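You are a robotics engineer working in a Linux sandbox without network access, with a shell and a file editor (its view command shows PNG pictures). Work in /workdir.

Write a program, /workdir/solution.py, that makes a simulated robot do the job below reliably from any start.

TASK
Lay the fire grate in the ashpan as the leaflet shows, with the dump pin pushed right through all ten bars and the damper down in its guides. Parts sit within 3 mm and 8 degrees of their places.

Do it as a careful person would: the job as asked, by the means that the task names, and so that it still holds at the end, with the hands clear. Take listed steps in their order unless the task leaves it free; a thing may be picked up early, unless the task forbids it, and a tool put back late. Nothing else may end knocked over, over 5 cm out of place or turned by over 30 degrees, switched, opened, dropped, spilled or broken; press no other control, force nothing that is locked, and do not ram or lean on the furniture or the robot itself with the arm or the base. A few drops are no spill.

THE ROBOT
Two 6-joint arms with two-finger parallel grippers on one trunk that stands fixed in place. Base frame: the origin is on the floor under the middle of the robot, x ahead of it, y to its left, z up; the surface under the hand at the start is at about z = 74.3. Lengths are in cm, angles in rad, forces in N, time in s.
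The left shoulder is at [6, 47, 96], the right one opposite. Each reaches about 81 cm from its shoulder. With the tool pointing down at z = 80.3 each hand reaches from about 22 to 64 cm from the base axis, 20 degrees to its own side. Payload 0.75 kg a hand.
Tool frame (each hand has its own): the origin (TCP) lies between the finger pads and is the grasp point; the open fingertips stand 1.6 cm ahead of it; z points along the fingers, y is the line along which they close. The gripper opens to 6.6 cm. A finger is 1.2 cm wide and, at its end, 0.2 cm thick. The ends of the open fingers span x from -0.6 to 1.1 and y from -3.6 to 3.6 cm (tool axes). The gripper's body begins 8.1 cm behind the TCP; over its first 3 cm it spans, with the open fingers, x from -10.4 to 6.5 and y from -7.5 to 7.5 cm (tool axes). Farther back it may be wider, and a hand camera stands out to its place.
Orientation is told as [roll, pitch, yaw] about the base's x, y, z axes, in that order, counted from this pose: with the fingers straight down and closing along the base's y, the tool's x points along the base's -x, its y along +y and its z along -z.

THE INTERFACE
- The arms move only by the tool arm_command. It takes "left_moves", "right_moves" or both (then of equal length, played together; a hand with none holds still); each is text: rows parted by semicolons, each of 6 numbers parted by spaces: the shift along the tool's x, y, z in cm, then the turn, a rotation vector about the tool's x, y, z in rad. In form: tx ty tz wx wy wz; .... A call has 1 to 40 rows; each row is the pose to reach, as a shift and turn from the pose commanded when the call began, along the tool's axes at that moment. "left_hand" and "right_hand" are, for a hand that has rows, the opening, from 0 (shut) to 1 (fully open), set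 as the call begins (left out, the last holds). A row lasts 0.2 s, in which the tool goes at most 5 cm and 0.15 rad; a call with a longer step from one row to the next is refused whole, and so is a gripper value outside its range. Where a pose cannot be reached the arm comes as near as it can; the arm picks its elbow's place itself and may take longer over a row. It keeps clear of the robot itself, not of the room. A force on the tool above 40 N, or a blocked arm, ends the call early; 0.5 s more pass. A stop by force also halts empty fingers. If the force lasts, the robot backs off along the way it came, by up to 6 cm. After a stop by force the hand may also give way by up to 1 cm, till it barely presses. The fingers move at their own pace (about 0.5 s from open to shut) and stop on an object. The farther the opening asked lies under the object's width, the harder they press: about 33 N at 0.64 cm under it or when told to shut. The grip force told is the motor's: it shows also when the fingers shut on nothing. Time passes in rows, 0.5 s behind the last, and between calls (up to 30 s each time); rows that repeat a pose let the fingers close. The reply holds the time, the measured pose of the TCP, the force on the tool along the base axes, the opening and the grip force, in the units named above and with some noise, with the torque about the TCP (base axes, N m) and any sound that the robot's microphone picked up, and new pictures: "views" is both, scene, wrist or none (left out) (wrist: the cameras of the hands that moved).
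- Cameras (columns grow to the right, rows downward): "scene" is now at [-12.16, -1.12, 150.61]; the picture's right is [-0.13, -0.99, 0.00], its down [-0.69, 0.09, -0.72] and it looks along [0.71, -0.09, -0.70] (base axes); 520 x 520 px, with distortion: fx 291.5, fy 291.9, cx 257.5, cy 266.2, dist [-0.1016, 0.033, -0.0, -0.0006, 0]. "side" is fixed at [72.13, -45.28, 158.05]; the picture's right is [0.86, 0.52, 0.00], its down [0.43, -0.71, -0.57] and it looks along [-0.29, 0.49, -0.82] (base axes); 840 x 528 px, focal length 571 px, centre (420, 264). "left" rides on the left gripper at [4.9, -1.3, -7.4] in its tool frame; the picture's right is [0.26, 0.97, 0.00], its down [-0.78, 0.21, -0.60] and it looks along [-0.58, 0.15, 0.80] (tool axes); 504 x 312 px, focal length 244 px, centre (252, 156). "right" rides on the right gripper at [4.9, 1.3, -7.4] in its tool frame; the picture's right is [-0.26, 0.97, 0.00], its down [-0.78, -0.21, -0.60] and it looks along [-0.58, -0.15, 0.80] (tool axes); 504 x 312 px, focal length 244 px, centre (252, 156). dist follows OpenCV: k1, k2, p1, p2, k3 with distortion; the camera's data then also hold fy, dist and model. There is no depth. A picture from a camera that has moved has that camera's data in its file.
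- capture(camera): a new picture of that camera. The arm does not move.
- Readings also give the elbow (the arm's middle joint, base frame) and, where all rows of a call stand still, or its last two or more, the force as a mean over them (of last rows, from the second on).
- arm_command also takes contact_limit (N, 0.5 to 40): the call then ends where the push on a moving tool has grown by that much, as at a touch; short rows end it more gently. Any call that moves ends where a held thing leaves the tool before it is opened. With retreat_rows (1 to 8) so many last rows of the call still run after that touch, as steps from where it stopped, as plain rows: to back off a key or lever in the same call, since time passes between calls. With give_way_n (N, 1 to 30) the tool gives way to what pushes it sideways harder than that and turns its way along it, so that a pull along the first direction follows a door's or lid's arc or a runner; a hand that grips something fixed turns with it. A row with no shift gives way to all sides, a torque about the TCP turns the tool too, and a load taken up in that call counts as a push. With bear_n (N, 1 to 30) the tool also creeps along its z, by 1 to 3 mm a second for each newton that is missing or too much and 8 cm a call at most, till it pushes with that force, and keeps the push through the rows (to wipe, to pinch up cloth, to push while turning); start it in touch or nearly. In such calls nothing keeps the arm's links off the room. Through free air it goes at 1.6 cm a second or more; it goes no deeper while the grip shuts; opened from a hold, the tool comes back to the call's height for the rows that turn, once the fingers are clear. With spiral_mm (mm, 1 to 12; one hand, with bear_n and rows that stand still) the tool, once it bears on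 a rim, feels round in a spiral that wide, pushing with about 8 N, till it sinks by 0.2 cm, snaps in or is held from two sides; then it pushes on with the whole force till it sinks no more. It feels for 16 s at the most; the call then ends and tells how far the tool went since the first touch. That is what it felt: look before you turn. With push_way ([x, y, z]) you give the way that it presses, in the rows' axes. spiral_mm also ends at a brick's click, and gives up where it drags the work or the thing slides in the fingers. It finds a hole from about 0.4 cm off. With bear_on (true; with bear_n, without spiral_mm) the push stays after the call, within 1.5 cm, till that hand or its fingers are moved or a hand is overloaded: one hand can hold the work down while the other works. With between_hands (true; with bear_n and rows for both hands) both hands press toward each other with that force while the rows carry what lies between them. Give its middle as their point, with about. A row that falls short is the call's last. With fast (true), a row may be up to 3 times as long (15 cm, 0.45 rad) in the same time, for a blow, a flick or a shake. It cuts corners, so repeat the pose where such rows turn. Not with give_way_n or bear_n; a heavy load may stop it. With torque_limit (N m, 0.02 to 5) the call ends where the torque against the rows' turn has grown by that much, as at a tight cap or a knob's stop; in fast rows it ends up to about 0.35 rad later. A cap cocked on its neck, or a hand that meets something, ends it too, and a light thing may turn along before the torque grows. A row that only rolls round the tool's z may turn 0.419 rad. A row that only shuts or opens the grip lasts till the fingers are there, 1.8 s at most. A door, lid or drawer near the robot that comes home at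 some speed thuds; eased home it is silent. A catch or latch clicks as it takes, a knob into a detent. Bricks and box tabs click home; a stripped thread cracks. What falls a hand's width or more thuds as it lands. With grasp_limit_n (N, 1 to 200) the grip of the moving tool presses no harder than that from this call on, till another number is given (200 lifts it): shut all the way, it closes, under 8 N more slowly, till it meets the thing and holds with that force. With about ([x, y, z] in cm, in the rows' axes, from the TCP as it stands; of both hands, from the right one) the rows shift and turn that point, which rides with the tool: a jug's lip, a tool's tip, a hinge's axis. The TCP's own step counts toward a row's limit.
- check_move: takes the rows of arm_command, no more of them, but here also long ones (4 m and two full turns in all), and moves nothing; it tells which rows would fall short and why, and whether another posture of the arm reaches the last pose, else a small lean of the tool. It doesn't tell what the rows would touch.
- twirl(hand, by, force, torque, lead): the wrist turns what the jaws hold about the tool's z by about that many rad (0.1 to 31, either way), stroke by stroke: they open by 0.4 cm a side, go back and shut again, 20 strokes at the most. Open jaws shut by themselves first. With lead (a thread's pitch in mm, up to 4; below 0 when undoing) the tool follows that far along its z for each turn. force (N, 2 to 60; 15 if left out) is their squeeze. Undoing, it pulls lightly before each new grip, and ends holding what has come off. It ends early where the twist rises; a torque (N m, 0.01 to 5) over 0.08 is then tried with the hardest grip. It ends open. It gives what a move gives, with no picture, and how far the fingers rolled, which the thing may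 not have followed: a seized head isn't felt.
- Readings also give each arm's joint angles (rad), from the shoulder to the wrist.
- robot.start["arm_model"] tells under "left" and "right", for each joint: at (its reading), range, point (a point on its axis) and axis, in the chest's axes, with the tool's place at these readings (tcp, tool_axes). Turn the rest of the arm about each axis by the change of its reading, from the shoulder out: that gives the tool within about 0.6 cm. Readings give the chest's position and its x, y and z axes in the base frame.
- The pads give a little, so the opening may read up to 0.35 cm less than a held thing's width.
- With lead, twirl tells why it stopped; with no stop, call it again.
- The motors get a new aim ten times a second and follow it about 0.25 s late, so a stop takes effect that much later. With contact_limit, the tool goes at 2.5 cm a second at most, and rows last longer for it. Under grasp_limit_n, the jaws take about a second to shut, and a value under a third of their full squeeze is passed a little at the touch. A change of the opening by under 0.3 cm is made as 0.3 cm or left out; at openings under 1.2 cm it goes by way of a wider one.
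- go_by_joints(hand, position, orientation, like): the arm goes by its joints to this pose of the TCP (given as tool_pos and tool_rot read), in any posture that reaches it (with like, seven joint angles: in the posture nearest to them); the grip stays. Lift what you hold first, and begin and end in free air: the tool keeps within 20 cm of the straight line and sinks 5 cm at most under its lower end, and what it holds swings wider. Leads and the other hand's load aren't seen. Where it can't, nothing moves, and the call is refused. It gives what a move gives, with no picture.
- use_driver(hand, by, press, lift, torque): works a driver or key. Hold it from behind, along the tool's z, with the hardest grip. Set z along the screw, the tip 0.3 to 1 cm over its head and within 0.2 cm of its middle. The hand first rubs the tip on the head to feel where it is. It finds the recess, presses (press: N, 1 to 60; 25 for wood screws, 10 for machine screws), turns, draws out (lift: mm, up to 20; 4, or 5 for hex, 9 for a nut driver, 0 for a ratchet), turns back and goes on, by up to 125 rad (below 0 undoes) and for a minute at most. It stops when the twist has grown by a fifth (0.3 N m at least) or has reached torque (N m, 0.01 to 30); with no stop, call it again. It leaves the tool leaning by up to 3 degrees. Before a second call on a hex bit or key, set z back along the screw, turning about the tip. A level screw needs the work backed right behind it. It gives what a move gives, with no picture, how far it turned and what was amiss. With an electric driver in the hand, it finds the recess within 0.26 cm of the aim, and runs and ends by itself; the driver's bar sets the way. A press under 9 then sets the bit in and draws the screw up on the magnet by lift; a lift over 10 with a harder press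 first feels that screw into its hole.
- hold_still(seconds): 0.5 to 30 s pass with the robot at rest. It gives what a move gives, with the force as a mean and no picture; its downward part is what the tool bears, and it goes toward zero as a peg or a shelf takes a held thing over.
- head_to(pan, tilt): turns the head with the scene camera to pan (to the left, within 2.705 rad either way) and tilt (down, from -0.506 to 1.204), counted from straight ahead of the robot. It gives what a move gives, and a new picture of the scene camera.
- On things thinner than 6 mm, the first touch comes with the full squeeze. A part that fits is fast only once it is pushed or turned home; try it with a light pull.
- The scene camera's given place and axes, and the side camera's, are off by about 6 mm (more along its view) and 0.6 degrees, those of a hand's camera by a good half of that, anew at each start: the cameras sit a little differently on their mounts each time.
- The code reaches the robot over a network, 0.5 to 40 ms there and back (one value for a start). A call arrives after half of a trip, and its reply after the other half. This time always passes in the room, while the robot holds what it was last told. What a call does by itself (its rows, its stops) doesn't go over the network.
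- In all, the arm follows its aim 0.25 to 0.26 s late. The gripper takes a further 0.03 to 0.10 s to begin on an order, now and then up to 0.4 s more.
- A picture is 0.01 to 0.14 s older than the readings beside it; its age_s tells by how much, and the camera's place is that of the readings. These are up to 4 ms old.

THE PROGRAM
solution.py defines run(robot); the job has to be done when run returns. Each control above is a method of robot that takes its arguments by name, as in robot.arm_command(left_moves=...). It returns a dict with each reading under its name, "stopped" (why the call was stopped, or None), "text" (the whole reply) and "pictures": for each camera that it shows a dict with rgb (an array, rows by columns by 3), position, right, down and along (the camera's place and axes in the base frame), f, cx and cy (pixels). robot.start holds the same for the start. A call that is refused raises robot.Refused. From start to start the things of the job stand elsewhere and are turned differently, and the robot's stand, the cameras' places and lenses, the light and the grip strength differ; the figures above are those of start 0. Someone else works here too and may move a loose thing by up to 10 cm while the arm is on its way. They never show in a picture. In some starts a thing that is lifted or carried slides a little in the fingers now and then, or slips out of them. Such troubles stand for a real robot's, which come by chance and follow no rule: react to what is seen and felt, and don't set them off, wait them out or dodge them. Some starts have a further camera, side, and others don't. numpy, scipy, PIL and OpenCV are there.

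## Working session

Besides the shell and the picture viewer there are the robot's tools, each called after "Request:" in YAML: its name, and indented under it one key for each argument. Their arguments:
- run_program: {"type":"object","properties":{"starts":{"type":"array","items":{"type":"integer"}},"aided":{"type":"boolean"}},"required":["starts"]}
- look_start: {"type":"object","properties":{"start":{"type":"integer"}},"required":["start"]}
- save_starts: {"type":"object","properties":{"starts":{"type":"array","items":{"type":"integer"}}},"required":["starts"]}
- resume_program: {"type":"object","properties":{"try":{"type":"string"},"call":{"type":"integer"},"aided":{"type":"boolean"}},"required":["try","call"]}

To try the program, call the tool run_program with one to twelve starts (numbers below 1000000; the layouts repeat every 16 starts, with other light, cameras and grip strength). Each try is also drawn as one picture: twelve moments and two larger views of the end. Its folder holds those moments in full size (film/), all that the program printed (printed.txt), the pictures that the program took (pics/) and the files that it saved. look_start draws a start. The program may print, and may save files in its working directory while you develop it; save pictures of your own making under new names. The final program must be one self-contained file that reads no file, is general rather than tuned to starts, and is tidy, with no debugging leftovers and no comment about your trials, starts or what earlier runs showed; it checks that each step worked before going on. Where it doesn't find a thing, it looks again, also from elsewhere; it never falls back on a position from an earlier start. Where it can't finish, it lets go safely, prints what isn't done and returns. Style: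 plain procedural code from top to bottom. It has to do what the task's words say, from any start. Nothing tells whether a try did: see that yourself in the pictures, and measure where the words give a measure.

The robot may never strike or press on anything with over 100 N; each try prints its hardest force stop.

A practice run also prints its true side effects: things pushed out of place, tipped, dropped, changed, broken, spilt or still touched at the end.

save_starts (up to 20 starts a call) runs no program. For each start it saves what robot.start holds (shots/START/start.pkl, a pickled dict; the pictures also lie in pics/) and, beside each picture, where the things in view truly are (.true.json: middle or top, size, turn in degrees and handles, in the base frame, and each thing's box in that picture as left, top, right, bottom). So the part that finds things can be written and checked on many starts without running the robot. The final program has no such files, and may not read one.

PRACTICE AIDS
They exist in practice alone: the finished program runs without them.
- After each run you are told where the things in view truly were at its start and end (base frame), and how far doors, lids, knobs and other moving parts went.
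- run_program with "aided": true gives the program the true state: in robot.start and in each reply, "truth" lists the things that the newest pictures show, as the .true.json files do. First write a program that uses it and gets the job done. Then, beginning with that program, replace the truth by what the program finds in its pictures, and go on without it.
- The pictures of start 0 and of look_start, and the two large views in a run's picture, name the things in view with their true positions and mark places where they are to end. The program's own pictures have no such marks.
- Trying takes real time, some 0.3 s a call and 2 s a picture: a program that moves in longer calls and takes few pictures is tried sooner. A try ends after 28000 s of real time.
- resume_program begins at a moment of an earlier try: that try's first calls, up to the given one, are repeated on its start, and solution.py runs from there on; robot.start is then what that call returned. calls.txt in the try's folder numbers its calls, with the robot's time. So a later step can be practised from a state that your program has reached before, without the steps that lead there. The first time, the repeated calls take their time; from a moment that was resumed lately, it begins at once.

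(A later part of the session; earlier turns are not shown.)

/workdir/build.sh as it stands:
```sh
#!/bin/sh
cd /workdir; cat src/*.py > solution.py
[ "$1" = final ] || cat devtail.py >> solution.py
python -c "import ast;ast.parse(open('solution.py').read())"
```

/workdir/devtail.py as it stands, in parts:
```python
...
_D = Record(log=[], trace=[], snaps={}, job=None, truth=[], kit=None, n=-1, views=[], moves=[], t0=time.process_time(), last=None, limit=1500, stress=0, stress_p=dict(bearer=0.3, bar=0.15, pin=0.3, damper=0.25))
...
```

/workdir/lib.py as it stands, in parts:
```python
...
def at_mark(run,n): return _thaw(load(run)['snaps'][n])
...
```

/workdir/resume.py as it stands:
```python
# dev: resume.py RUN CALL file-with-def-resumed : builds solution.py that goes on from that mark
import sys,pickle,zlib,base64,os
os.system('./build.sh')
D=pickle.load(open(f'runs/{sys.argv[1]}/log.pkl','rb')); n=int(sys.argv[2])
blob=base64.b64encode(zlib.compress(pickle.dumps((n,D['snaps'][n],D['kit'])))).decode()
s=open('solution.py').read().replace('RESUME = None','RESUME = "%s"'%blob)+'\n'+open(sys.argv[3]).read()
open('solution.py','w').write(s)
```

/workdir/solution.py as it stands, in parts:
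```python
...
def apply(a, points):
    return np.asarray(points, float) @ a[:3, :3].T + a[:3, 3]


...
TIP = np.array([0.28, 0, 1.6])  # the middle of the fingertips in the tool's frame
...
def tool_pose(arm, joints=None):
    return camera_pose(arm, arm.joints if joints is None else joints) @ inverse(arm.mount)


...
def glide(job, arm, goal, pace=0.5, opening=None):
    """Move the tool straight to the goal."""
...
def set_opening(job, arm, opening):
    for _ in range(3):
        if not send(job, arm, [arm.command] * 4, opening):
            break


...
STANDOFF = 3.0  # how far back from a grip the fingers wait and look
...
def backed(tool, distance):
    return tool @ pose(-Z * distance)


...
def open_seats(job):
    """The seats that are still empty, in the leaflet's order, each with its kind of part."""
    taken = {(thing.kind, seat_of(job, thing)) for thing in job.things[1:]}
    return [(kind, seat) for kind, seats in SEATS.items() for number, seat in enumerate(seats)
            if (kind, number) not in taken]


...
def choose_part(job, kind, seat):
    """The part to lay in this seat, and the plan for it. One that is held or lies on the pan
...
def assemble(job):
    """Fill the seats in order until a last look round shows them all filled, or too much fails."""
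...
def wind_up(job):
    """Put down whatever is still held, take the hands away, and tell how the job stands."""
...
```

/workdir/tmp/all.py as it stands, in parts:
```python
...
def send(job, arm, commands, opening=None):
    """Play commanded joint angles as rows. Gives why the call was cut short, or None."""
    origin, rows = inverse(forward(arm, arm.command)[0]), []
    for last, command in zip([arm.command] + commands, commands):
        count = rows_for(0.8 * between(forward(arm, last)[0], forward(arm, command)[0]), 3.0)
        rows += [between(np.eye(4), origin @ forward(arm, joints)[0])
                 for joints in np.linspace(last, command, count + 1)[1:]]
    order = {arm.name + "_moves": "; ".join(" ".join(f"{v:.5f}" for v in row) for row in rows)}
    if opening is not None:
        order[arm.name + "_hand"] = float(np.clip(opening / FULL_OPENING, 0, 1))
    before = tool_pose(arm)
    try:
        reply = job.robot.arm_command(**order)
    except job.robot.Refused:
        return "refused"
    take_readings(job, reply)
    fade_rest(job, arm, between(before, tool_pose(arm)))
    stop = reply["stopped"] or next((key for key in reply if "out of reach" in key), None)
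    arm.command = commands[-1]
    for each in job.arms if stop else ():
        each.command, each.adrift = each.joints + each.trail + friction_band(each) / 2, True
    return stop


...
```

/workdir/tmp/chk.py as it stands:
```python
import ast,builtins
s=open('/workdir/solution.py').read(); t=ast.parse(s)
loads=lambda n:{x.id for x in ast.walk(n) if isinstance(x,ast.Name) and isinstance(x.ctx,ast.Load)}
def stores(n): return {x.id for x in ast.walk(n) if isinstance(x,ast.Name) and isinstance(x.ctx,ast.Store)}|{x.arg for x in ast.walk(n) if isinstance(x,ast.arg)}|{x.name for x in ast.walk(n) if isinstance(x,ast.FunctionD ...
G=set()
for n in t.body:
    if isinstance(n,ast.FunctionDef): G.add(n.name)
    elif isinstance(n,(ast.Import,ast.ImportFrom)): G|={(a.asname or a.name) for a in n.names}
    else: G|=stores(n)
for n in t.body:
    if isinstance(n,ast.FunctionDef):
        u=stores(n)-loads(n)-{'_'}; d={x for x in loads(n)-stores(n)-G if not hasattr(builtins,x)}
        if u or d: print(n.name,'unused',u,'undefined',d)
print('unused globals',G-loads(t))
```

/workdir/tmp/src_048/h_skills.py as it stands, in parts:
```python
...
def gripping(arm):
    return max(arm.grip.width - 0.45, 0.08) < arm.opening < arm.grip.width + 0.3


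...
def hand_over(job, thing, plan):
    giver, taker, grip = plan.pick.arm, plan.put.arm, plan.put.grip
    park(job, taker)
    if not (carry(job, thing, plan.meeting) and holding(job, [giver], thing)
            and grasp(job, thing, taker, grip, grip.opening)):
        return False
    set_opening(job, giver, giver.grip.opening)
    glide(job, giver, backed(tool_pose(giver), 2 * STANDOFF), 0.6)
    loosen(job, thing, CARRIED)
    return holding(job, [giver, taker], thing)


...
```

```bash
cd /workdir && python - <<'E'
p='src/h_skills.py'; s=open(p).read()
old='''    set_opening(job, giver, giver.grip.opening)
    glide(job, giver, backed(tool_pose(giver), 2 * STANDOFF), 0.6)
'''
new='''    set_opening(job, giver, giver.grip.opening)
    if not gripping(taker):  # its empty jaws might shut on the giver's finger
        set_opening(job, taker, grip.opening)
    glide(job, giver, backed(tool_pose(giver), 2 * STANDOFF), 0.6)
'''
assert old in s; s=s.replace(old,new); open(p,'w').write(s)
E
cat > tmp/r1.py <<'E'
def resumed(job):
    _D.limit = _D.n + 700
    assemble(job); wind_up(job)
E
cat > tmp/h3.py <<'E'
import sys; sys.path.insert(0,'/workdir')
from lib import *
job=at_mark('046_start91',155)
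kind,seat=open_seats(job)[0]
t,p=choose_part(job,kind,seat)
print(kind,t and t.name,p and (p.pick.arm.name,p.put.arm.name,p.cost,p.put.grip.width,p.put.grip.tool[:3,2],apply(p.put.grip.tool,TIP),getattr(p,'meeting',None)))
E
python tmp/h3.py; python resume.py 046_start91 155 tmp/r1.py; tail -5 solution.py
```

```text
bearer None None
    pickle.dump(dict(start=robot.start, log=_D.log, views=_D.views, snaps=_D.snaps, kit=_D.kit, moves=_D.moves), open('log.pkl', 'wb'))

def resumed(job):
    _D.limit = _D.n + 700
    assemble(job); wind_up(job)
```

Request:
resume_program:
  try: "046_start91"
  call: 319

```text
start 91: the program ran to its end; ended at 1811 s after 521 calls; force stops 2, the hardest at 40 N; side effects: none; picture: runs/049_start91/film.png
truly, at the start (base frame, cm): notched bearer middle [63.5, 8.5, 77.4], turned -90.0 degrees; notched bearer middle [63.5, -18.5, 77.4], turned -90.0 degrees; fire bar middle [51.0, 7.8, 76.7], turned -90.0 degrees; fire bar middle [51.0, 10.7, 76.7], turned -90.0 degrees; fire bar middle [51.0, 13.6, 76.7], turned -90.0 degrees; fire bar middle [51.0, 16.5, 76.7], turned -90.0 degrees; fire bar middle [51.0, 19.4, 76.7], turned -90.0 degrees; fire bar middle [51.0, -17.8, 76.7], turned -90.0 degrees; fire bar middle [51.0, -20.7, 76.7], turned -90.0 degrees; fire bar middle [51.0, -23.6, 76.7], turned -90.0 degrees; fire bar middle [51.0, -26.5, 76.7], turned -90.0 degrees; fire bar middle [51.0, -29.4, 76.7], turned -90.0 degrees; damper middle [34.8, -12.5, 75.4], turned -79.0 degrees; dump pin middle [38.4, 8.5, 77.2], turned 0.0 degrees; grease cup middle [37.5, 26.5, 75.8], turned -90.0 degrees; safety valve middle [45.5, 26.5, 76.9], turned -90.0 degrees
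truly, at the end (base frame, cm): notched bearer middle [47.1, -5.1, 79.6], turned -90.0 degrees; notched bearer middle [55.0, -5.0, 79.6], turned -90.0 degrees; fire bar middle [51.1, -4.2, 81.3], turned -89.0 degrees; fire bar middle [51.2, -2.5, 81.3], turned -89.0 degrees; fire bar middle [51.0, -0.8, 81.3], turned -89.0 degrees; fire bar middle [51.0, 0.8, 81.3], turned -89.0 degrees; fire bar middle [51.0, 2.4, 81.3], turned -89.0 degrees; fire bar middle [51.2, -5.8, 81.3], turned -89.0 degrees; fire bar middle [51.1, -7.5, 81.3], turned -89.0 degrees; fire bar middle [51.2, -9.1, 81.3], turned -89.0 degrees; fire bar middle [51.2, -10.8, 81.3], turned -89.0 degrees; fire bar middle [51.1, -12.5, 81.3], turned -89.0 degrees; damper middle [43.1, -5.0, 78.2], turned -90.0 degrees; dump pin middle [51.1, -4.9, 81.2], turned 180.0 degrees; engine lamp middle [37.3, 40.0, 77.3], turned -90.0 degrees; grease cup middle [37.5, 33.5, 75.8], turned -90.0 degrees
155 162 set_down bearer 2 True
167 189 search bearer 2 True [ 9.3  15.16  0.26 -0.    1.54  0.01] 
189 198 rescue bearer True
199 217 hand_over bearer 2 True
611 625 hand_over damper 14 True
The grate is laid, the pin pushed through and the damper down.
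calls 676 cpu 185 t 1810.9
```

```bash
cd /workdir && ./build.sh final && python tmp/chk.py; awk 'length>100' solution.py; md5sum solution.py; rm -rf tmp/src_050; cp -r src tmp/src_050; cp solution.py tmp/final_050.py; wc solution.py; grep -n "open(\|pickle\|truth\|print(" solution.py; grep -n "#" solution.py | grep -v "# -----" | cut -c1-170
```

```text
slide_damper unused {'release'} undefined set()
unused globals set()
082884aaea53e404b4f778d195e21335  solution.py
  2394  14791 114953 solution.py
2382:        print("Not done, still to be put in:",
2385:        print("The grate is laid, the pin pushed through and the damper down.")
2391:        print("Not done: the kit's board could not be made out, so nothing was laid.")
78:# Rough colours of upward and of upright faces. They only tell which way an edge's contrast goes.
227:# Room that is left to what stands round the board, and to the robot's own stand.
237:TIP = np.array([0.28, 0, 1.6])  # the middle of the fingertips in the tool's frame
245:JOINTS = [0, 1, 3, 4, 5, 6]  # the readings that belong to real joints
248:# An arm's errors in the filter: joint offsets, the shoulder's place, the camera's place on the
249:# wrist, and a small rest that fades as the arm moves on.
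252:SCATTER = np.array([0.8, 1.5, 2, 2, 2, 2]) * 1e-3  # how far a joint misses a small step
692:SEEN = 0.5  # the share of a part's edges that must show where they are expected
693:DISCREDITED = -25  # a part counts as gone when so many more of its edges failed to show than did
903:# Where the board's holders would keep each kind of part. The cameras check every one.
976:CARRIED = spread((0.3, 0.01, 0.3), (0.005, 0.05, 0.005))  # how a part may slide between the pads
1130:WAYS = 12  # the directions that lines in a picture are sorted into
1560:# The seats in the pan's frame, and where each kind of part hovers before it goes in.
1566:STANDOFF = 3.0  # how far back from a grip the fingers wait and look
1905:    if not gripping(taker):  # its empty jaws might shut on the giver's finger
2024:# Where a part hovers over its seat, where it is aimed, within what tolerances, and how far from
2025:# the front the other hand watches.
2110:PIN_ENTRY = -9.0 * Y  # the first hole, from the pin's seat
```

Request:
run_program:
  starts: [97,98,101,102,103,104,105,106,107,108,109,116]

```text
start 97: the program ran to its end; ended at 792 s after 477 calls; force stops 0; side effects: none; picture: runs/050_start97/film.png
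truly, at the start (base frame, cm): notched bearer middle [58.5, 13.5, 77.4], turned -90.0 degrees; notched bearer middle [58.5, -13.5, 77.4], turned -90.0 degrees; fire bar middle [46.0, 12.8, 76.7], turned -90.0 degrees; fire bar middle [46.0, 15.7, 76.7], turned -90.0 degrees; fire bar middle [46.0, 18.6, 76.7], turned -90.0 degrees; fire bar middle [46.0, 21.5, 76.7], turned -90.0 degrees; fire bar middle [46.0, 24.4, 76.7], turned -90.0 degrees; fire bar middle [46.0, -12.8, 76.7], turned -90.0 degrees; fire bar middle [46.0, -15.7, 76.7], turned -90.0 degrees; fire bar middle [46.0, -18.6, 76.7], turned -90.0 degrees; fire bar middle [46.0, -21.5, 76.7], turned -90.0 degrees; fire bar middle [46.0, -24.4, 76.7], turned -90.0 degrees; damper middle [30.8, -11.3, 76.0], turned 93.0 degrees; dump pin middle [33.4, 13.5, 77.2], turned 0.0 degrees; ashpan middle [45.6, 0.0, 79.0], turned -90.0 degrees; grate kit board middle [46.0, 0.0, 75.9], turned -90.0 degrees
truly, at the end (base frame, cm): notched bearer middle [42.0, 0.0, 79.6], turned -90.0 degrees; notched bearer middle [50.0, 0.0, 79.6], turned -90.0 degrees; fire bar middle [45.9, 0.9, 81.3], turned -90.0 degrees; fire bar middle [46.1, 2.6, 81.3], turned -90.0 degrees; fire bar middle [45.9, 4.2, 81.3], turned -90.0 degrees; fire bar middle [46.0, 5.9, 81.3], turned -90.0 degrees; fire bar middle [45.9, 7.5, 81.3], turned -90.0 degrees; fire bar middle [46.1, -0.8, 81.3], turned -90.0 degrees; fire bar middle [45.9, -2.4, 81.3], turned -90.0 degrees; fire bar middle [46.0, -4.1, 81.3], turned -90.0 degrees; fire bar middle [46.0, -5.8, 81.3], turned -90.0 degrees; fire bar middle [46.0, -7.4, 81.3], turned -90.0 degrees; damper middle [38.0, -0.1, 78.2], turned -90.0 degrees; dump pin middle [46.0, 0.1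, 81.2], turned 1.0 degrees; engine lamp middle [32.3, 45.0, 77.3], turned -90.0 degrees; grease cup middle [32.5, 38.5, 75.8], turned -90.0 degrees
The grate is laid, the pin pushed through and the damper down.

start 98: the program ran to its end; ended at 749 s after 461 calls; force stops 0; side effects: none; picture: runs/050_start98/film.png
truly, at the start (base frame, cm): notched bearer middle [58.5, 8.5, 77.4], turned -90.0 degrees; notched bearer middle [58.5, -18.5, 77.4], turned -90.0 degrees; fire bar middle [46.0, 7.8, 76.7], turned -90.0 degrees; fire bar middle [46.0, 10.7, 76.7], turned -90.0 degrees; fire bar middle [46.0, 13.6, 76.7], turned -90.0 degrees; fire bar middle [46.0, 16.5, 76.7], turned -90.0 degrees; fire bar middle [46.0, 19.4, 76.7], turned -90.0 degrees; fire bar middle [46.0, -17.8, 76.7], turned -90.0 degrees; fire bar middle [46.0, -20.7, 76.7], turned -90.0 degrees; fire bar middle [46.0, -23.6, 76.7], turned -90.0 degrees; fire bar middle [46.0, -26.5, 76.7], turned -90.0 degrees; fire bar middle [46.0, -29.4, 76.7], turned -90.0 degrees; damper middle [27.9, -19.4, 75.7], turned -40.0 degrees; dump pin middle [33.4, 8.5, 77.2], turned 0.0 degrees; ashpan middle [45.6, -5.0, 79.0], turned -90.0 degrees; grease cup middle [32.5, 26.5, 75.8], turned -90.0 degrees
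truly, at the end (base frame, cm): notched bearer middle [42.0, -5.0, 79.6], turned -90.0 degrees; notched bearer middle [50.1, -5.0, 79.6], turned -90.0 degrees; fire bar middle [46.1, -4.2, 81.3], turned -90.0 degrees; fire bar middle [46.0, -2.5, 81.3], turned -90.0 degrees; fire bar middle [46.0, -0.8, 81.3], turned -90.0 degrees; fire bar middle [46.0, 0.8, 81.3], turned -90.0 degrees; fire bar middle [46.0, 2.5, 81.3], turned -90.0 degrees; fire bar middle [46.0, -5.9, 81.3], turned -90.0 degrees; fire bar middle [46.1, -7.5, 81.3], turned -90.0 degrees; fire bar middle [46.0, -9.2, 81.3], turned -90.0 degrees; fire bar middle [46.0, -10.8, 81.3], turned -90.0 degrees; fire bar middle [46.1, -12.5, 81.3], turned -90.0 degrees; damper middle [38.0, -5.0, 78.2], turned -90.0 degrees; dump pin middle [46.1, -4.9, 81.2], turned -180.0 degrees; engine lamp middle [32.3, 40.0, 77.3], turned -90.0 degrees; grease cup middle [32.5, 33.5, 75.8], turned -90.0 degrees
The grate is laid, the pin pushed through and the damper down.

start 101: the program ran to its end; ended at 769 s after 488 calls; force stops 0; side effects: none; picture: runs/050_start101/film.png
truly, at the start (base frame, cm): notched bearer middle [58.5, 13.5, 77.4], turned -90.0 degrees; notched bearer middle [58.5, -13.5, 77.4], turned -90.0 degrees; fire bar middle [46.0, 12.8, 76.7], turned -90.0 degrees; fire bar middle [46.0, 15.7, 76.7], turned -90.0 degrees; fire bar middle [46.0, 18.6, 76.7], turned -90.0 degrees; fire bar middle [46.0, 21.5, 76.7], turned -90.0 degrees; fire bar middle [46.0, 24.4, 76.7], turned -90.0 degrees; fire bar middle [46.0, -12.8, 76.7], turned -90.0 degrees; fire bar middle [46.0, -15.7, 76.7], turned -90.0 degrees; fire bar middle [46.0, -18.6, 76.7], turned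 -90.0 degrees; fire bar middle [46.0, -21.5, 76.7], turned -90.0 degrees; fire bar middle [46.0, -24.4, 76.7], turned -90.0 degrees; damper middle [32.7, -12.4, 77.3], turned 97.0 degrees; dump pin middle [33.4, 13.5, 77.2], turned 0.0 degrees; ashpan middle [45.6, 0.0, 79.0], turned -90.0 degrees; grate kit board middle [46.0, 0.0, 75.9], turned -90.0 degrees
truly, at the end (base frame, cm): notched bearer middle [42.2, 0.0, 79.6], turned -89.0 degrees; notched bearer middle [50.1, 0.1, 79.6], turned -89.0 degrees; fire bar middle [46.2, 1.0, 81.3], turned -89.0 degrees; fire bar middle [46.1, 2.6, 81.3], turned -89.0 degrees; fire bar middle [46.1, 4.2, 81.3], turned -89.0 degrees; fire bar middle [46.0, 5.9, 81.3], turned -89.0 degrees; fire bar middle [45.9, 7.6, 81.3], turned -89.0 degrees; fire bar middle [46.2, -0.7, 81.3], turned -89.0 degrees; fire bar middle [46.1, -2.4, 81.3], turned -89.0 degrees; fire bar middle [46.2, -4.0, 81.3], turned -89.0 degrees; fire bar middle [46.2, -5.7, 81.3], turned -89.0 degrees; fire bar middle [46.3, -7.4, 81.3], turned -89.0 degrees; damper middle [38.2, 0.0, 78.2], turned -89.0 degrees; dump pin middle [46.2, 0.2, 81.2], turned 1.0 degrees; engine lamp middle [32.3, 45.0, 77.3], turned -90.0 degrees; grease cup middle [32.5, 38.5, 75.8], turned -90.0 degrees
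The grate is laid, the pin pushed through and the damper down.

start 102: the program ran to its end; ended at 809 s after 476 calls; force stops 0; side effects: none; picture: runs/050_start102/film.png
truly, at the start (base frame, cm): notched bearer middle [58.5, 8.5, 77.4], turned -90.0 degrees; notched bearer middle [58.5, -18.5, 77.4], turned -90.0 degrees; fire bar middle [46.0, 7.8, 76.7], turned -90.0 degrees; fire bar middle [46.0, 10.7, 76.7], turned -90.0 degrees; fire bar middle [46.0, 13.6, 76.7], turned -90.0 degrees; fire bar middle [46.0, 16.5, 76.7], turned -90.0 degrees; fire bar middle [46.0, 19.4, 76.7], turned -90.0 degrees; fire bar middle [46.0, -17.8, 76.7], turned -90.0 degrees; fire bar middle [46.0, -20.7, 76.7], turned -90.0 degrees; fire bar middle [46.0, -23.6, 76.7], turned -90.0 degrees; fire bar middle [46.0, -26.5, 76.7], turned -90.0 degrees; fire bar middle [46.0, -29.4, 76.7], turned -90.0 degrees; damper middle [30.6, -15.3, 76.2], turned 120.0 degrees; dump pin middle [33.4, 8.5, 77.2], turned 0.0 degrees; ashpan middle [45.6, -5.0, 79.0], turned -90.0 degrees; grate kit board middle [46.0, -5.0, 75.9], turned -90.0 degrees
truly, at the end (base frame, cm): notched bearer middle [42.1, -5.0, 79.6], turned -90.0 degrees; notched bearer middle [50.0, -5.0, 79.6], turned -90.0 degrees; fire bar middle [46.0, -4.2, 81.3], turned -90.0 degrees; fire bar middle [46.0, -2.5, 81.3], turned -90.0 degrees; fire bar middle [46.1, -0.8, 81.3], turned -90.0 degrees; fire bar middle [46.0, 0.8, 81.3], turned -90.0 degrees; fire bar middle [46.0, 2.5, 81.3], turned -90.0 degrees; fire bar middle [46.0, -5.9, 81.3], turned -89.0 degrees; fire bar middle [46.0, -7.5, 81.3], turned -90.0 degrees; fire bar middle [46.1, -9.1, 81.3], turned -90.0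 degrees; fire bar middle [46.0, -10.8, 81.3], turned -90.0 degrees; fire bar middle [46.0, -12.5, 81.3], turned -90.0 degrees; damper middle [38.0, -4.9, 78.2], turned -90.0 degrees; dump pin middle [46.0, -4.9, 81.2], turned 0.0 degrees; engine lamp middle [32.3, 40.0, 77.3], turned -90.0 degrees; grease cup middle [32.5, 33.5, 75.8], turned -90.0 degrees
The grate is laid, the pin pushed through and the damper down.

start 103: the program ran to its end; ended at 782 s after 492 calls; force stops 0; side effects: none; picture: runs/050_start103/film.png
truly, at the start (base frame, cm): notched bearer middle [58.5, 18.5, 77.4], turned -90.0 degrees; notched bearer middle [58.5, -8.5, 77.4], turned -90.0 degrees; fire bar middle [46.0, 17.8, 76.7], turned -90.0 degrees; fire bar middle [46.0, 20.7, 76.7], turned -90.0 degrees; fire bar middle [46.0, 23.6, 76.7], turned -90.0 degrees; fire bar middle [46.0, 26.5, 76.7], turned -90.0 degrees; fire bar middle [46.0, 29.4, 76.7], turned -90.0 degrees; fire bar middle [46.0, -7.8, 76.7], turned -90.0 degrees; fire bar middle [46.0, -10.7, 76.7], turned -90.0 degrees; fire bar middle [46.0, -13.6, 76.7], turned -90.0 degrees; fire bar middle [46.0, -16.5, 76.7], turned -90.0 degrees; fire bar middle [46.0, -19.4, 76.7], turned -90.0 degrees; damper middle [32.4, -3.1, 76.3], turned 58.0 degrees; dump pin middle [33.4, 18.5, 77.2], turned 0.0 degrees; ashpan middle [45.6, 5.0, 79.0], turned -90.0 degrees; safety valve middle [40.5, 36.5, 76.9], turned -90.0 degrees
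truly, at the end (base frame, cm): notched bearer middle [50.0, 5.1, 79.6], turned -90.0 degrees; notched bearer middle [42.0, 5.1, 79.6], turned -90.0 degrees; fire bar middle [46.0, 5.9, 81.3], turned -90.0 degrees; fire bar middle [45.9, 7.6, 81.3], turned -90.0 degrees; fire bar middle [46.0, 9.3, 81.3], turned -90.0 degrees; fire bar middle [46.0, 10.9, 81.3], turned -90.0 degrees; fire bar middle [46.0, 12.6, 81.3], turned -90.0 degrees; fire bar middle [45.9, 4.2, 81.3], turned -90.0 degrees; fire bar middle [46.0, 2.6, 81.3], turned -90.0 degrees; fire bar middle [46.0, 0.9, 81.3], turned -90.0 degrees; fire bar middle [46.0, -0.8, 81.3], turned -90.0 degrees; fire bar middle [46.0, -2.4, 81.3], turned -90.0 degrees; damper middle [38.0, 5.1, 78.2], turned -90.0 degrees; dump pin middle [46.0, 5.1, 81.2], turned 1.0 degrees; grease cup middle [32.5, 43.5, 75.8], turned -90.0 degrees; grease cup middle [32.5, 36.5, 75.8], turned -90.0 degrees
The grate is laid, the pin pushed through and the damper down.

start 104: the program ran to its end; ended at 799 s after 487 calls; force stops 0; side effects: none; picture: runs/050_start104/film.png
truly, at the start (base frame, cm): notched bearer middle [58.5, 8.5, 77.4], turned -90.0 degrees; notched bearer middle [58.5, -18.5, 77.4], turned -90.0 degrees; fire bar middle [46.0, 7.8, 76.7], turned -90.0 degrees; fire bar middle [46.0, 10.7, 76.7], turned -90.0 degrees; fire bar middle [46.0, 13.6, 76.7], turned -90.0 degrees; fire bar middle [46.0, 16.5, 76.7], turned -90.0 degrees; fire bar middle [46.0, 19.4, 76.7], turned -90.0 degrees; fire bar middle [46.0, -17.8, 76.7], turned -90.0 degrees; fire bar middle [46.0, -20.7, 76.7], turned -90.0 degrees; fire bar middle [46.0, -23.6, 76.7], turned -90.0 degrees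; fire bar middle [46.0, -26.5, 76.7], turned -90.0 degrees; fire bar middle [52.8, -31.2, 76.7], turned -82.0 degrees; damper middle [33.4, -20.0, 77.7], turned -90.0 degrees; dump pin middle [33.4, 8.5, 77.2], turned 0.0 degrees; ashpan middle [45.6, -5.0, 79.0], turned -90.0 degrees; grease cup middle [32.5, 26.5, 75.8], turned -90.0 degrees
truly, at the end (base frame, cm): notched bearer middle [42.0, -5.0, 79.6], turned -90.0 degrees; notched bearer middle [50.0, -5.0, 79.6], turned -90.0 degrees; fire bar middle [46.1, -4.2, 81.3], turned -90.0 degrees; fire bar middle [46.1, -2.6, 81.3], turned -90.0 degrees; fire bar middle [46.1, -0.9, 81.3], turned -90.0 degrees; fire bar middle [46.0, 0.8, 81.3], turned -90.0 degrees; fire bar middle [46.1, 2.5, 81.3], turned -90.0 degrees; fire bar middle [46.1, -5.8, 81.3], turned -90.0 degrees; fire bar middle [46.0, -7.5, 81.3], turned -90.0 degrees; fire bar middle [46.0, -9.1, 81.3], turned -90.0 degrees; fire bar middle [46.0, -10.8, 81.3], turned -90.0 degrees; fire bar middle [46.0, -12.5, 81.3], turned -90.0 degrees; damper middle [38.0, -4.9, 78.2], turned -90.0 degrees; dump pin middle [46.1, -4.9, 81.2], turned 180.0 degrees; engine lamp middle [32.3, 40.0, 77.3], turned -90.0 degrees; grease cup middle [32.5, 33.5, 75.8], turned -90.0 degrees
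The grate is laid, the pin pushed through and the damper down.

start 105: the program ran to its end; ended at 2102 s after 881 calls; force stops 0; side effects: grate damper on the floor; picture: runs/050_start105/film.png
truly, at the start (base frame, cm): notched bearer middle [58.5, 13.5, 77.4], turned -90.0 degrees; notched bearer middle [58.5, -13.5, 77.4], turned -90.0 degrees; fire bar middle [46.0, 12.8, 76.7], turned -90.0 degrees; fire bar middle [46.0, 15.7, 76.7], turned -90.0 degrees; fire bar middle [46.0, 18.6, 76.7], turned -90.0 degrees; fire bar middle [46.0, 21.5, 76.7], turned -90.0 degrees; fire bar middle [46.0, 24.4, 76.7], turned -90.0 degrees; fire bar middle [46.0, -12.8, 76.7], turned -90.0 degrees; fire bar middle [46.0, -15.7, 76.7], turned -90.0 degrees; fire bar middle [46.0, -18.6, 76.7], turned -90.0 degrees; fire bar middle [46.0, -21.5, 76.7], turned -90.0 degrees; fire bar middle [46.0, -24.4, 76.7], turned -90.0 degrees; damper middle [29.1, -11.4, 75.4], turned -125.0 degrees; dump pin middle [33.4, 13.5, 77.2], turned 0.0 degrees; grease cup middle [32.5, 31.5, 75.8], turned -90.0 degrees; safety valve middle [40.5, 31.5, 76.9], turned -90.0 degrees
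truly, at the end (base frame, cm): notched bearer middle [50.0, 0.0, 79.6], turned -90.0 degrees; notched bearer middle [42.0, 0.0, 79.6], turned -90.0 degrees; fire bar middle [45.9, -7.5, 81.3], turned 90.0 degrees; fire bar middle [45.9, 0.8, 81.3], turned -90.0 degrees; fire bar middle [46.1, 2.5, 81.3], turned -90.0 degrees; fire bar middle [46.0, 4.2, 81.3], turned -90.0 degrees; fire bar middle [46.0, 5.8, 81.3], turned -90.0 degrees; fire bar middle [46.0, -0.8, 81.3], turned -90.0 degrees; fire bar middle [46.0, -2.4, 81.3], turned -90.0 degrees; fire bar middle [45.9, -4.1, 81.3], turned -90.0 degrees; fire bar middle [46.0, -5.8, 81.3], turned -90.0 degrees; fire bar middle [45.9, 7.5, 81.3], turned -90.0 degrees; damper middle [16.5, -23.8, 1.2], turned 78.0 degrees; dump pin middle [46.0, 0.1, 81.2], turned 0.0 degrees; engine lamp middle [32.3, 45.0, 77.3], turned -90.0 degrees; grease cup middle [32.5, 38.5, 75.8], turned -90.0 degrees
Not done, still to be put in: damper x 1

start 106: the program ran to its end; ended at 706 s after 462 calls; force stops 0; side effects: none; picture: runs/050_start106/film.png
truly, at the start (base frame, cm): notched bearer middle [58.5, 8.5, 77.4], turned -90.0 degrees; notched bearer middle [58.5, -18.5, 77.4], turned -90.0 degrees; fire bar middle [46.0, 7.8, 76.7], turned -90.0 degrees; fire bar middle [46.0, 10.7, 76.7], turned -90.0 degrees; fire bar middle [46.0, 13.6, 76.7], turned -90.0 degrees; fire bar middle [46.0, 16.5, 76.7], turned -90.0 degrees; fire bar middle [46.0, 19.4, 76.7], turned -90.0 degrees; fire bar middle [46.0, -17.8, 76.7], turned -90.0 degrees; fire bar middle [46.0, -20.7, 76.7], turned -90.0 degrees; fire bar middle [46.0, -23.6, 76.7], turned -90.0 degrees; fire bar middle [46.0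, -26.5, 76.7], turned -90.0 degrees; fire bar middle [46.0, -29.4, 76.7], turned -90.0 degrees; damper middle [33.4, -20.0, 77.7], turned -90.0 degrees; dump pin middle [33.4, 8.5, 77.2], turned 0.0 degrees; grease cup middle [32.5, 26.5, 75.8], turned -90.0 degrees; safety valve middle [40.5, 26.5, 76.9], turned -90.0 degrees
truly, at the end (base frame, cm): notched bearer middle [42.0, -5.0, 79.6], turned -90.0 degrees; notched bearer middle [50.1, -5.0, 79.6], turned -90.0 degrees; fire bar middle [45.9, -4.2, 81.3], turned -90.0 degrees; fire bar middle [45.9, -2.5, 81.3], turned -90.0 degrees; fire bar middle [46.1, -0.8, 81.3], turned -90.0 degrees; fire bar middle [46.0, 0.8, 81.3], turned -90.0 degrees; fire bar middle [45.9, 2.5, 81.3], turned -90.0 degrees; fire bar middle [46.1, -5.8, 81.3], turned -90.0 degrees; fire bar middle [46.1, -7.5, 81.3], turned -90.0 degrees; fire bar middle [46.0, -9.1, 81.3], turned -90.0 degrees; fire bar middle [46.1, -10.9, 81.3], turned -90.0 degrees; fire bar middle [46.1, -12.5, 81.3], turned 90.0 degrees; damper middle [38.1, -5.0, 78.2], turned -90.0 degrees; dump pin middle [46.1, -4.9, 81.2], turned 0.0 degrees; engine lamp middle [32.3, 40.0, 77.3], turned -90.0 degrees; grease cup middle [32.5, 33.5, 75.8], turned -90.0 degrees
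The grate is laid, the pin pushed through and the damper down.

start 107: the program ran to its end; ended at 813 s after 503 calls; force stops 0; side effects: none; picture: runs/050_start107/film.png
truly, at the start (base frame, cm): notched bearer middle [63.5, 8.5, 77.4], turned -90.0 degrees; notched bearer middle [63.5, -18.5, 77.4], turned -90.0 degrees; fire bar middle [51.0, 7.8, 76.7], turned -90.0 degrees; fire bar middle [51.0, 10.7, 76.7], turned -90.0 degrees; fire bar middle [51.0, 13.6, 76.7], turned -90.0 degrees; fire bar middle [51.0, 16.5, 76.7], turned -90.0 degrees; fire bar middle [51.0, 19.4, 76.7], turned -90.0 degrees; fire bar middle [51.0, -17.8, 76.7], turned -90.0 degrees; fire bar middle [51.0, -20.7, 76.7], turned -90.0 degrees; fire bar middle [51.0, -23.6, 76.7], turned -90.0 degrees; fire bar middle [51.0, -26.5, 76.7], turned -90.0 degrees; fire bar middle [51.0, -29.4, 76.7], turned -90.0 degrees; damper middle [34.8, -12.5, 75.4], turned -79.0 degrees; dump pin middle [38.4, 8.5, 77.2], turned 0.0 degrees; grease cup middle [37.5, 26.5, 75.8], turned -90.0 degrees; safety valve middle [45.5, 26.5, 76.9], turned -90.0 degrees
truly, at the end (base frame, cm): notched bearer middle [47.1, -5.1, 79.6], turned -90.0 degrees; notched bearer middle [55.1, -5.0, 79.6], turned -90.0 degrees; fire bar middle [51.0, -4.2, 81.3], turned -90.0 degrees; fire bar middle [51.2, -2.6, 81.3], turned -89.0 degrees; fire bar middle [51.0, -0.9, 81.3], turned -90.0 degrees; fire bar middle [51.1, 0.8, 81.3], turned -89.0 degrees; fire bar middle [51.0, 2.4, 81.3], turned -89.0 degrees; fire bar middle [51.2, -5.9, 81.3], turned -89.0 degrees; fire bar middle [51.0, -7.6, 81.3], turned -90.0 degrees; fire bar middle [51.1, -9.2, 81.3], turned -89.0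 degrees; fire bar middle [51.2, -10.9, 81.3], turned -89.0 degrees; fire bar middle [51.1, -12.5, 81.3], turned -90.0 degrees; damper middle [43.0, -5.1, 78.2], turned -90.0 degrees; dump pin middle [51.1, -4.9, 81.2], turned -180.0 degrees; engine lamp middle [37.3, 40.0, 77.3], turned -90.0 degrees; grease cup middle [37.5, 33.5, 75.8], turned -90.0 degrees
The grate is laid, the pin pushed through and the damper down.

start 108: the program ran to its end; ended at 824 s after 500 calls; force stops 0; side effects: none; picture: runs/050_start108/film.png
truly, at the start (base frame, cm): notched bearer middle [58.5, 18.5, 77.4], turned -90.0 degrees; notched bearer middle [58.5, -8.5, 77.4], turned -90.0 degrees; fire bar middle [46.0, 17.8, 76.7], turned -90.0 degrees; fire bar middle [46.0, 20.7, 76.7], turned -90.0 degrees; fire bar middle [46.0, 23.6, 76.7], turned -90.0 degrees; fire bar middle [46.0, 26.5, 76.7], turned -90.0 degrees; fire bar middle [46.0, 29.4, 76.7], turned -90.0 degrees; fire bar middle [46.0, -7.8, 76.7], turned -90.0 degrees; fire bar middle [46.0, -10.7, 76.7], turned -90.0 degrees; fire bar middle [46.0, -13.6, 76.7], turned -90.0 degrees; fire bar middle [46.0, -16.5, 76.7], turned -90.0 degrees; fire bar middle [46.0, -19.4, 76.7], turned -90.0 degrees; damper middle [33.5, -3.4, 76.3], turned 99.0 degrees; dump pin middle [33.4, 18.5, 77.2], turned 0.0 degrees; safety valve middle [40.5, 36.5, 76.9], turned -90.0 degrees; ashpan middle [45.6, 5.0, 79.0], turned -90.0 degrees
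truly, at the end (base frame, cm): notched bearer middle [50.3, 4.8, 79.6], turned -91.0 degrees; notched bearer middle [42.3, 4.9, 79.6], turned -91.0 degrees; fire bar middle [46.4, 5.7, 81.3], turned -91.0 degrees; fire bar middle [46.4, 7.4, 81.3], turned -91.0 degrees; fire bar middle [46.3, 9.1, 81.3], turned -91.0 degrees; fire bar middle [46.4, 10.7, 81.3], turned -91.0 degrees; fire bar middle [46.4, 12.3, 81.3], turned -91.0 degrees; fire bar middle [46.3, 4.0, 81.3], turned -91.0 degrees; fire bar middle [46.3, 2.4, 81.3], turned -91.0 degrees; fire bar middle [46.2, 0.8, 81.3], turned -91.0 degrees; fire bar middle [46.2, -1.0, 81.3], turned -91.0 degrees; fire bar middle [46.2, -2.6, 81.3], turned -91.0 degrees; damper middle [38.3, 4.9, 78.2], turned -91.0 degrees; dump pin middle [46.3, 4.9, 81.2], turned -1.0 degrees; grease cup middle [32.5, 36.5, 75.8], turned -90.0 degrees; grease cup middle [32.5, 43.5, 75.8], turned -90.0 degrees
The grate is laid, the pin pushed through and the damper down.

start 109: the program ran to its end; ended at 686 s after 454 calls; force stops 0; side effects: none; picture: runs/050_start109/film.png
truly, at the start (base frame, cm): notched bearer middle [58.5, 13.5, 77.4], turned -90.0 degrees; notched bearer middle [58.5, -13.5, 77.4], turned -90.0 degrees; fire bar middle [46.0, 12.8, 76.7], turned -90.0 degrees; fire bar middle [46.0, 15.7, 76.7], turned -90.0 degrees; fire bar middle [46.0, 18.6, 76.7], turned -90.0 degrees; fire bar middle [46.0, 21.5, 76.7], turned -90.0 degrees; fire bar middle [46.0, 24.4, 76.7], turned -90.0 degrees; fire bar middle [46.0, -12.8, 76.7], turned -90.0 degrees; fire bar middle [46.0, -15.7, 76.7], turned -90.0 degrees; fire bar middle [46.0, -18.6, 76.7], turned -90.0 degrees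; fire bar middle [46.0, -21.5, 76.7], turned -90.0 degrees; fire bar middle [46.0, -24.4, 76.7], turned -90.0 degrees; damper middle [33.4, -15.0, 77.7], turned -90.0 degrees; dump pin middle [33.4, 13.5, 77.2], turned 0.0 degrees; safety valve middle [40.5, 31.5, 76.9], turned -90.0 degrees; ashpan middle [45.6, 0.0, 79.0], turned -90.0 degrees
truly, at the end (base frame, cm): notched bearer middle [50.0, 0.0, 79.6], turned -90.0 degrees; notched bearer middle [42.1, 0.0, 79.6], turned -90.0 degrees; fire bar middle [45.9, 0.8, 81.3], turned -90.0 degrees; fire bar middle [46.1, 2.4, 81.3], turned -90.0 degrees; fire bar middle [46.1, 4.1, 81.3], turned -90.0 degrees; fire bar middle [46.1, 5.8, 81.3], turned -90.0 degrees; fire bar middle [46.1, 7.5, 81.3], turned -90.0 degrees; fire bar middle [46.0, -0.8, 81.3], turned -90.0 degrees; fire bar middle [45.9, -2.5, 81.3], turned -90.0 degrees; fire bar middle [46.0, -4.2, 81.3], turned -90.0 degrees; fire bar middle [46.0, -5.8, 81.3], turned -90.0 degrees; fire bar middle [46.0, -7.5, 81.3], turned -90.0 degrees; damper middle [38.0, 0.0, 78.2], turned -90.0 degrees; dump pin middle [46.0, 0.1, 81.2], turned 0.0 degrees; engine lamp middle [32.3, 45.0, 77.3], turned -90.0 degrees; grease cup middle [32.5, 38.5, 75.8], turned -90.0 degrees
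The grate is laid, the pin pushed through and the damper down.

start 116: the program ran to its end; ended at 1007 s after 542 calls; force stops 13, the hardest at 40 N; side effects: none; picture: runs/050_start116/film.png
truly, at the start (base frame, cm): notched bearer middle [68.5, 18.5, 77.4], turned -90.0 degrees; notched bearer middle [68.5, -8.5, 77.4], turned -90.0 degrees; fire bar middle [56.0, 17.8, 76.7], turned -90.0 degrees; fire bar middle [56.0, 20.7, 76.7], turned -90.0 degrees; fire bar middle [56.0, 23.6, 76.7], turned -90.0 degrees; fire bar middle [56.0, 26.5, 76.7], turned -90.0 degrees; fire bar middle [56.0, 29.4, 76.7], turned -90.0 degrees; fire bar middle [56.0, -7.8, 76.7], turned -90.0 degrees; fire bar middle [56.0, -10.7, 76.7], turned -90.0 degrees; fire bar middle [56.0, -13.6, 76.7], turned -90.0 degrees; fire bar middle [56.0, -16.5, 76.7], turned -90.0 degrees; fire bar middle [56.0, -19.4, 76.7], turned -90.0 degrees; damper middle [37.5, -2.6, 75.1], turned -110.0 degrees; dump pin middle [43.4, 18.5, 77.2], turned 0.0 degrees; ashpan middle [55.6, 5.0, 79.0], turned -90.0 degrees; grate kit board middle [56.0, 5.0, 75.9], turned -90.0 degrees
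truly, at the end (base frame, cm): notched bearer middle [60.1, 5.2, 79.6], turned -89.0 degrees; notched bearer middle [52.2, 5.1, 79.6], turned -89.0 degrees; fire bar middle [56.2, 2.7, 81.3], turned -89.0 degrees; fire bar middle [56.1, 6.0, 81.3], turned -89.0 degrees; fire bar middle [56.0, 7.6, 81.3], turned -89.0 degrees; fire bar middle [56.0, 9.3, 81.3], turned -89.0 degrees; fire bar middle [56.0, 11.0, 81.3], turned -89.0 degrees; fire bar middle [56.1, 4.3, 81.3], turned -89.0 degrees; fire bar middle [56.1, 1.0, 81.3], turned -89.0 degrees; fire bar middle [56.2, -0.7, 81.3], turned -89.0 degrees; fire bar middle [56.3, -2.3, 81.3], turned -89.0 degrees; fire bar middle [55.9, 12.6, 81.3], turned 91.0 degrees; damper middle [48.1, 5.1, 78.2], turned -89.0 degrees; dump pin middle [56.1, 5.2, 81.2], turned 1.0 degrees; grease cup middle [42.5, 43.5, 75.8], turned -90.0 degrees; grease cup middle [42.5, 36.5, 75.8], turned -90.0 degrees
The grate is laid, the pin pushed through and the damper down.
```

```bash
cd /workdir; md5sum solution.py; ls runs/050_start105 runs/050_start105/film; ls runs/050_start105/pics | wc -l; wc -l runs/050_start105/calls.txt
```

```text
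082884aaea53e404b4f778d195e21335  solution.py
runs/050_start105:
calls.txt
film
film.png
pics
printed.txt
solution.py

runs/050_start105/film:
00_0s.png
01_51s.png
02_104s.png
03_202s.png
04_317s.png
05_470s.png
06_755s.png
07_988s.png
08_1226s.png
09_1516s.png
10_1772s.png
11_2102s.png
724
881 runs/050_start105/calls.txt
```

View /workdir/runs/050_start105/film.png

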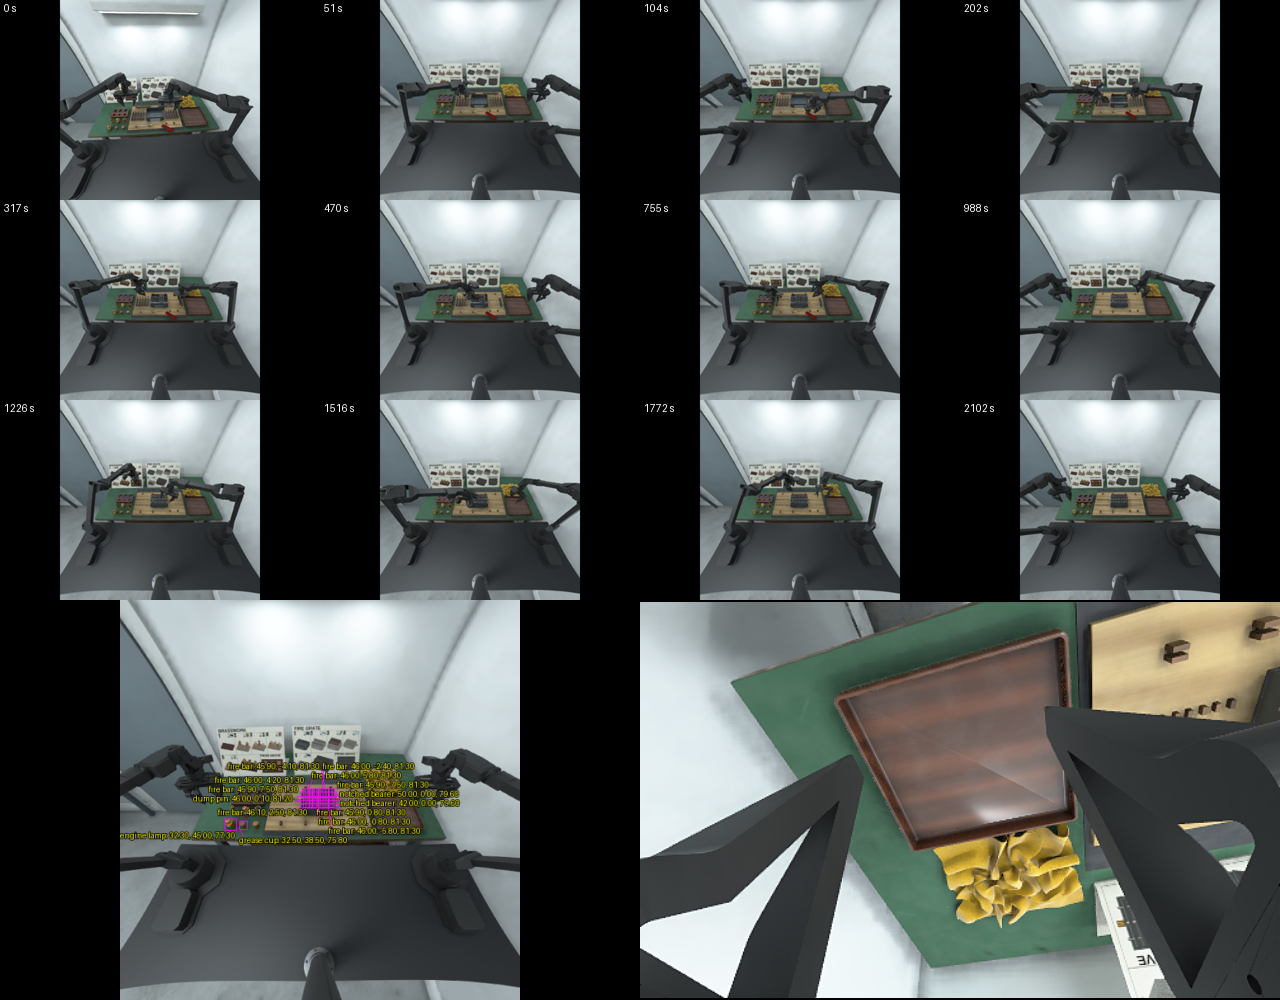

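```bash
cd /workdir && awk '$2>740 && $2<1000' runs/050_start105/calls.txt | tr '\n' ';' | sed 's/arm_command/A/g; s/capture/C/g; s/ s / /g'; echo; ls runs/050_start105/pics | head; cat runs/050_start105/pics/$(ls runs/050_start105/pics | grep json | sed -n 200p); cat mont.py
```

```text
364 741.2 A;365 741.3 C;366 741.3 C;367 743.6 A;368 745.5 A;369 745.6 C;370 745.6 C;371 753.5 A;372 753.5 C;373 755.5 A;374 755.5 C;375 757.2 A;376 758.8 A;377 761.1 A;378 761.1 C;379 764.3 A;380 764.4 C;381 764.5 C;382 766.7 A;383 767.8 A;384 767.8 C;385 767.9 C;386 770.1 A;387 770.2 C;388 770.2 C;389 772.4 A;390 774.3 A;391 774.4 C;392 774.4 C;393 790.2 A;394 791.4 A;395 795.9 A;396 796.0 C;397 797.7 A;398 797.7 C;399 799.4 A;400 801.0 A;401 803.3 A;402 803.3 C;403 816.4 A;404 816.4 C;405 821.7 A;406 821.7 C;407 824.5 A;408 824.5 C;409 826.6 A;410 826.6 C;411 828.6 A;412 830.1 A;413 832.1 A;414 835.0 A;415 835.0 C;416 835.1 C;417 840.2 A;418 845.1 A;419 845.1 C;420 845.2 C;421 847.8 A;422 848.9 A;423 850.1 A;424 851.2 A;425 851.3 C;426 851.3 C;427 853.5 A;428 853.5 C;429 853.6 C;430 855.7 A;431 857.6 A;432 857.6 C;433 857.7 C;434 864.5 A;435 868.0 A;436 868.0 C;437 870.2 A;438 870.2 C;439 872.3 A;440 873.8 A;441 876.1 A;442 876.2 C;443 881.8 A;444 886.8 A;445 889.8 A;446 889.8 C;447 889.9 C;448 891.8 A;449 891.9 C;450 891.9 C;451 894.2 A;452 895.3 A;453 896.5 A;454 896.5 C;455 896.6 C;456 898.3 A;457 898.4 C;458 898.4 C;459 900.8 A;460 900.8 C;461 900.9 C;462 903.4 A;463 903.4 C;464 903.5 C;465 906.4 A;466 906.4 C;467 906.5 C;468 909.4 A;469 909.4 C;470 909.5 C;471 912.5 A;472 912.5 C;473 912.5 C;474 915.5 A;475 915.6 C;476 915.6 C;477 918.2 A;478 918.3 C;479 918.3 C;480 921.5 A;481 921.5 C;482 921.6 C;483 924.3 A;484 924.3 C;485 924.4 C;486 926.9 A;487 927.0 C;488 927.0 C;489 929.4 A;490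 930.5 A;491 932.7 A;492 934.6 A;493 939.1 A;494 939.1 C;495 939.2 C;496 939.3 C;497 950.0 A;498 950.1 C;499 952.4 A;500 953.5 A;501 953.6 C;502 955.7 A;503 956.8 A;504 958.0 A;505 959.5 A;506 961.9 A;507 961.9 C;508 969.3 A;509 972.3 A;510 974.6 A;511 977.6 A;512 981.8 A;513 982.5 go_by_joints;514 983.2 go_by_joints;515 988.3 A;516 990.0 A;517 990.0 C;518 995.5 A;519 997.0 A;520 997.0 C;
000_left.json
000_left.png
000_right.json
000_right.png
000_scene.json
000_scene.png
000_side.json
000_side.png
001_scene.json
001_scene.png
{"position": [43.12, -34.61, 86.75], "right": [-0.9617, 0.2236, -0.1584], "down": [-0.0231, 0.5097, 0.8601], "along": [0.273, 0.8308, -0.485], "f": 243.9, "cx": 252.0, "cy": 156.0, "age_s": 0.019}import sys,cv2,numpy as np,glob,os
# mont.py out scale cols dir ids... ; wrist pictures are shown turned upright
out,s,cols,d=sys.argv[1],float(sys.argv[2]),int(sys.argv[3]),sys.argv[4]
T=[]
for i in sys.argv[5:]:
    f=i if os.path.exists(i) else sorted(glob.glob(f'{d}/pics/{int(i):03d}_*.png'))[0]
    im=cv2.imread(f)
    if im.shape[:2]==(312,504): im=im[::-1,::-1]
    else: im=cv2.resize(im,(504,312))
    im=cv2.resize(im,None,fx=s,fy=s,interpolation=cv2.INTER_CUBIC)
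    cv2.putText(im,os.path.basename(f)[:-4],(5,20),0,0.6,(0,255,255),2); T.append(im)
while len(T)%cols: T.append(T[0]*0)
cv2.imwrite(out,np.vstack([np.hstack(T[i:i+cols]) for i in range(0,len(T),cols)]))
```

```bash
cd /workdir && ls runs/050_start105/pics | grep png | sed -n 195,240p | tr '\n' ' '; python - <<'E'
L=[l.split() for l in open('/workdir/runs/050_start105/calls.txt')]
k=0
for l in L:
    if l[3] in('capture','head_to'):
        k+=1
        if 490<int(l[0])<530: print(l,k)
E
```

```text
503_left.png 504_right.png 506_left.png 507_right.png 509_left.png 510_right.png 512_left.png 513_right.png 515_left.png 516_right.png 518_left.png 519_right.png 521_left.png 522_right.png 524_left.png 525_right.png 527_left.png 528_right.png 530_left.png 531_right.png 533_left.png 534_right.png 541_right.png 542_left.png 543_right.png 545_right.png 548_right.png 554_right.png 565_right.png 568_right.png 570_right.png 573_right.png 576_left.png 579_left.png 582_left.png 586_left.png 589_right.png 592_right.png 594_right.png 596_right.png 598_left.png 601_left.png 605_left.png 608_left.png 611_right.png 614_right.png ['494', '939.1', 's', 'capture'] 213
['495', '939.2', 's', 'capture'] 214
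['496', '939.3', 's', 'capture'] 215
['498', '950.1', 's', 'capture'] 216
['501', '953.6', 's', 'capture'] 217
['507', '961.9', 's', 'capture'] 218
['517', '990.0', 's', 'capture'] 219
['520', '997.0', 's', 'capture'] 220
['522', '1001.0', 's', 'capture'] 221
['525', '1009.5', 's', 'capture'] 222
['528', '1022.9', 's', 'capture'] 223
```

```bash
cd /workdir && python mont.py tmp/m.png 1.2 3 runs/050_start105 541 543 545 548 554 565 568 570 573; for n in 545 548 554 565; do cat runs/050_start105/pics/${n}_right.json; echo; done
```

```text
{"position": [24.13, -22.83, 85.47], "right": [-0.5835, 0.6901, 0.428], "down": [0.6952, 0.1521, 0.7026], "along": [0.4198, 0.7075, -0.5685], "f": 243.9, "cx": 252.0, "cy": 156.0, "age_s": 0.037}
{"position": [24.03, -22.0, 84.03], "right": [-0.5764, 0.6945, 0.4306], "down": [0.7058, 0.1574, 0.6907], "along": [0.4119, 0.7021, -0.5808], "f": 243.9, "cx": 252.0, "cy": 156.0, "age_s": 0.017}
{"position": [23.89, -21.5, 86.56], "right": [-0.5871, 0.6939, 0.4169], "down": [0.6991, 0.175, 0.6933], "along": [0.4081, 0.6985, -0.5878], "f": 243.9, "cx": 252.0, "cy": 156.0, "age_s": 0.014}
{"position": [43.87, -18.91, 98.25], "right": [-0.8547, -0.5143, 0.071], "down": [-0.2803, 0.5722, 0.7707], "along": [-0.437, 0.6388, -0.6332], "f": 243.9, "cx": 252.0, "cy": 156.0, "age_s": 0.023}
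```

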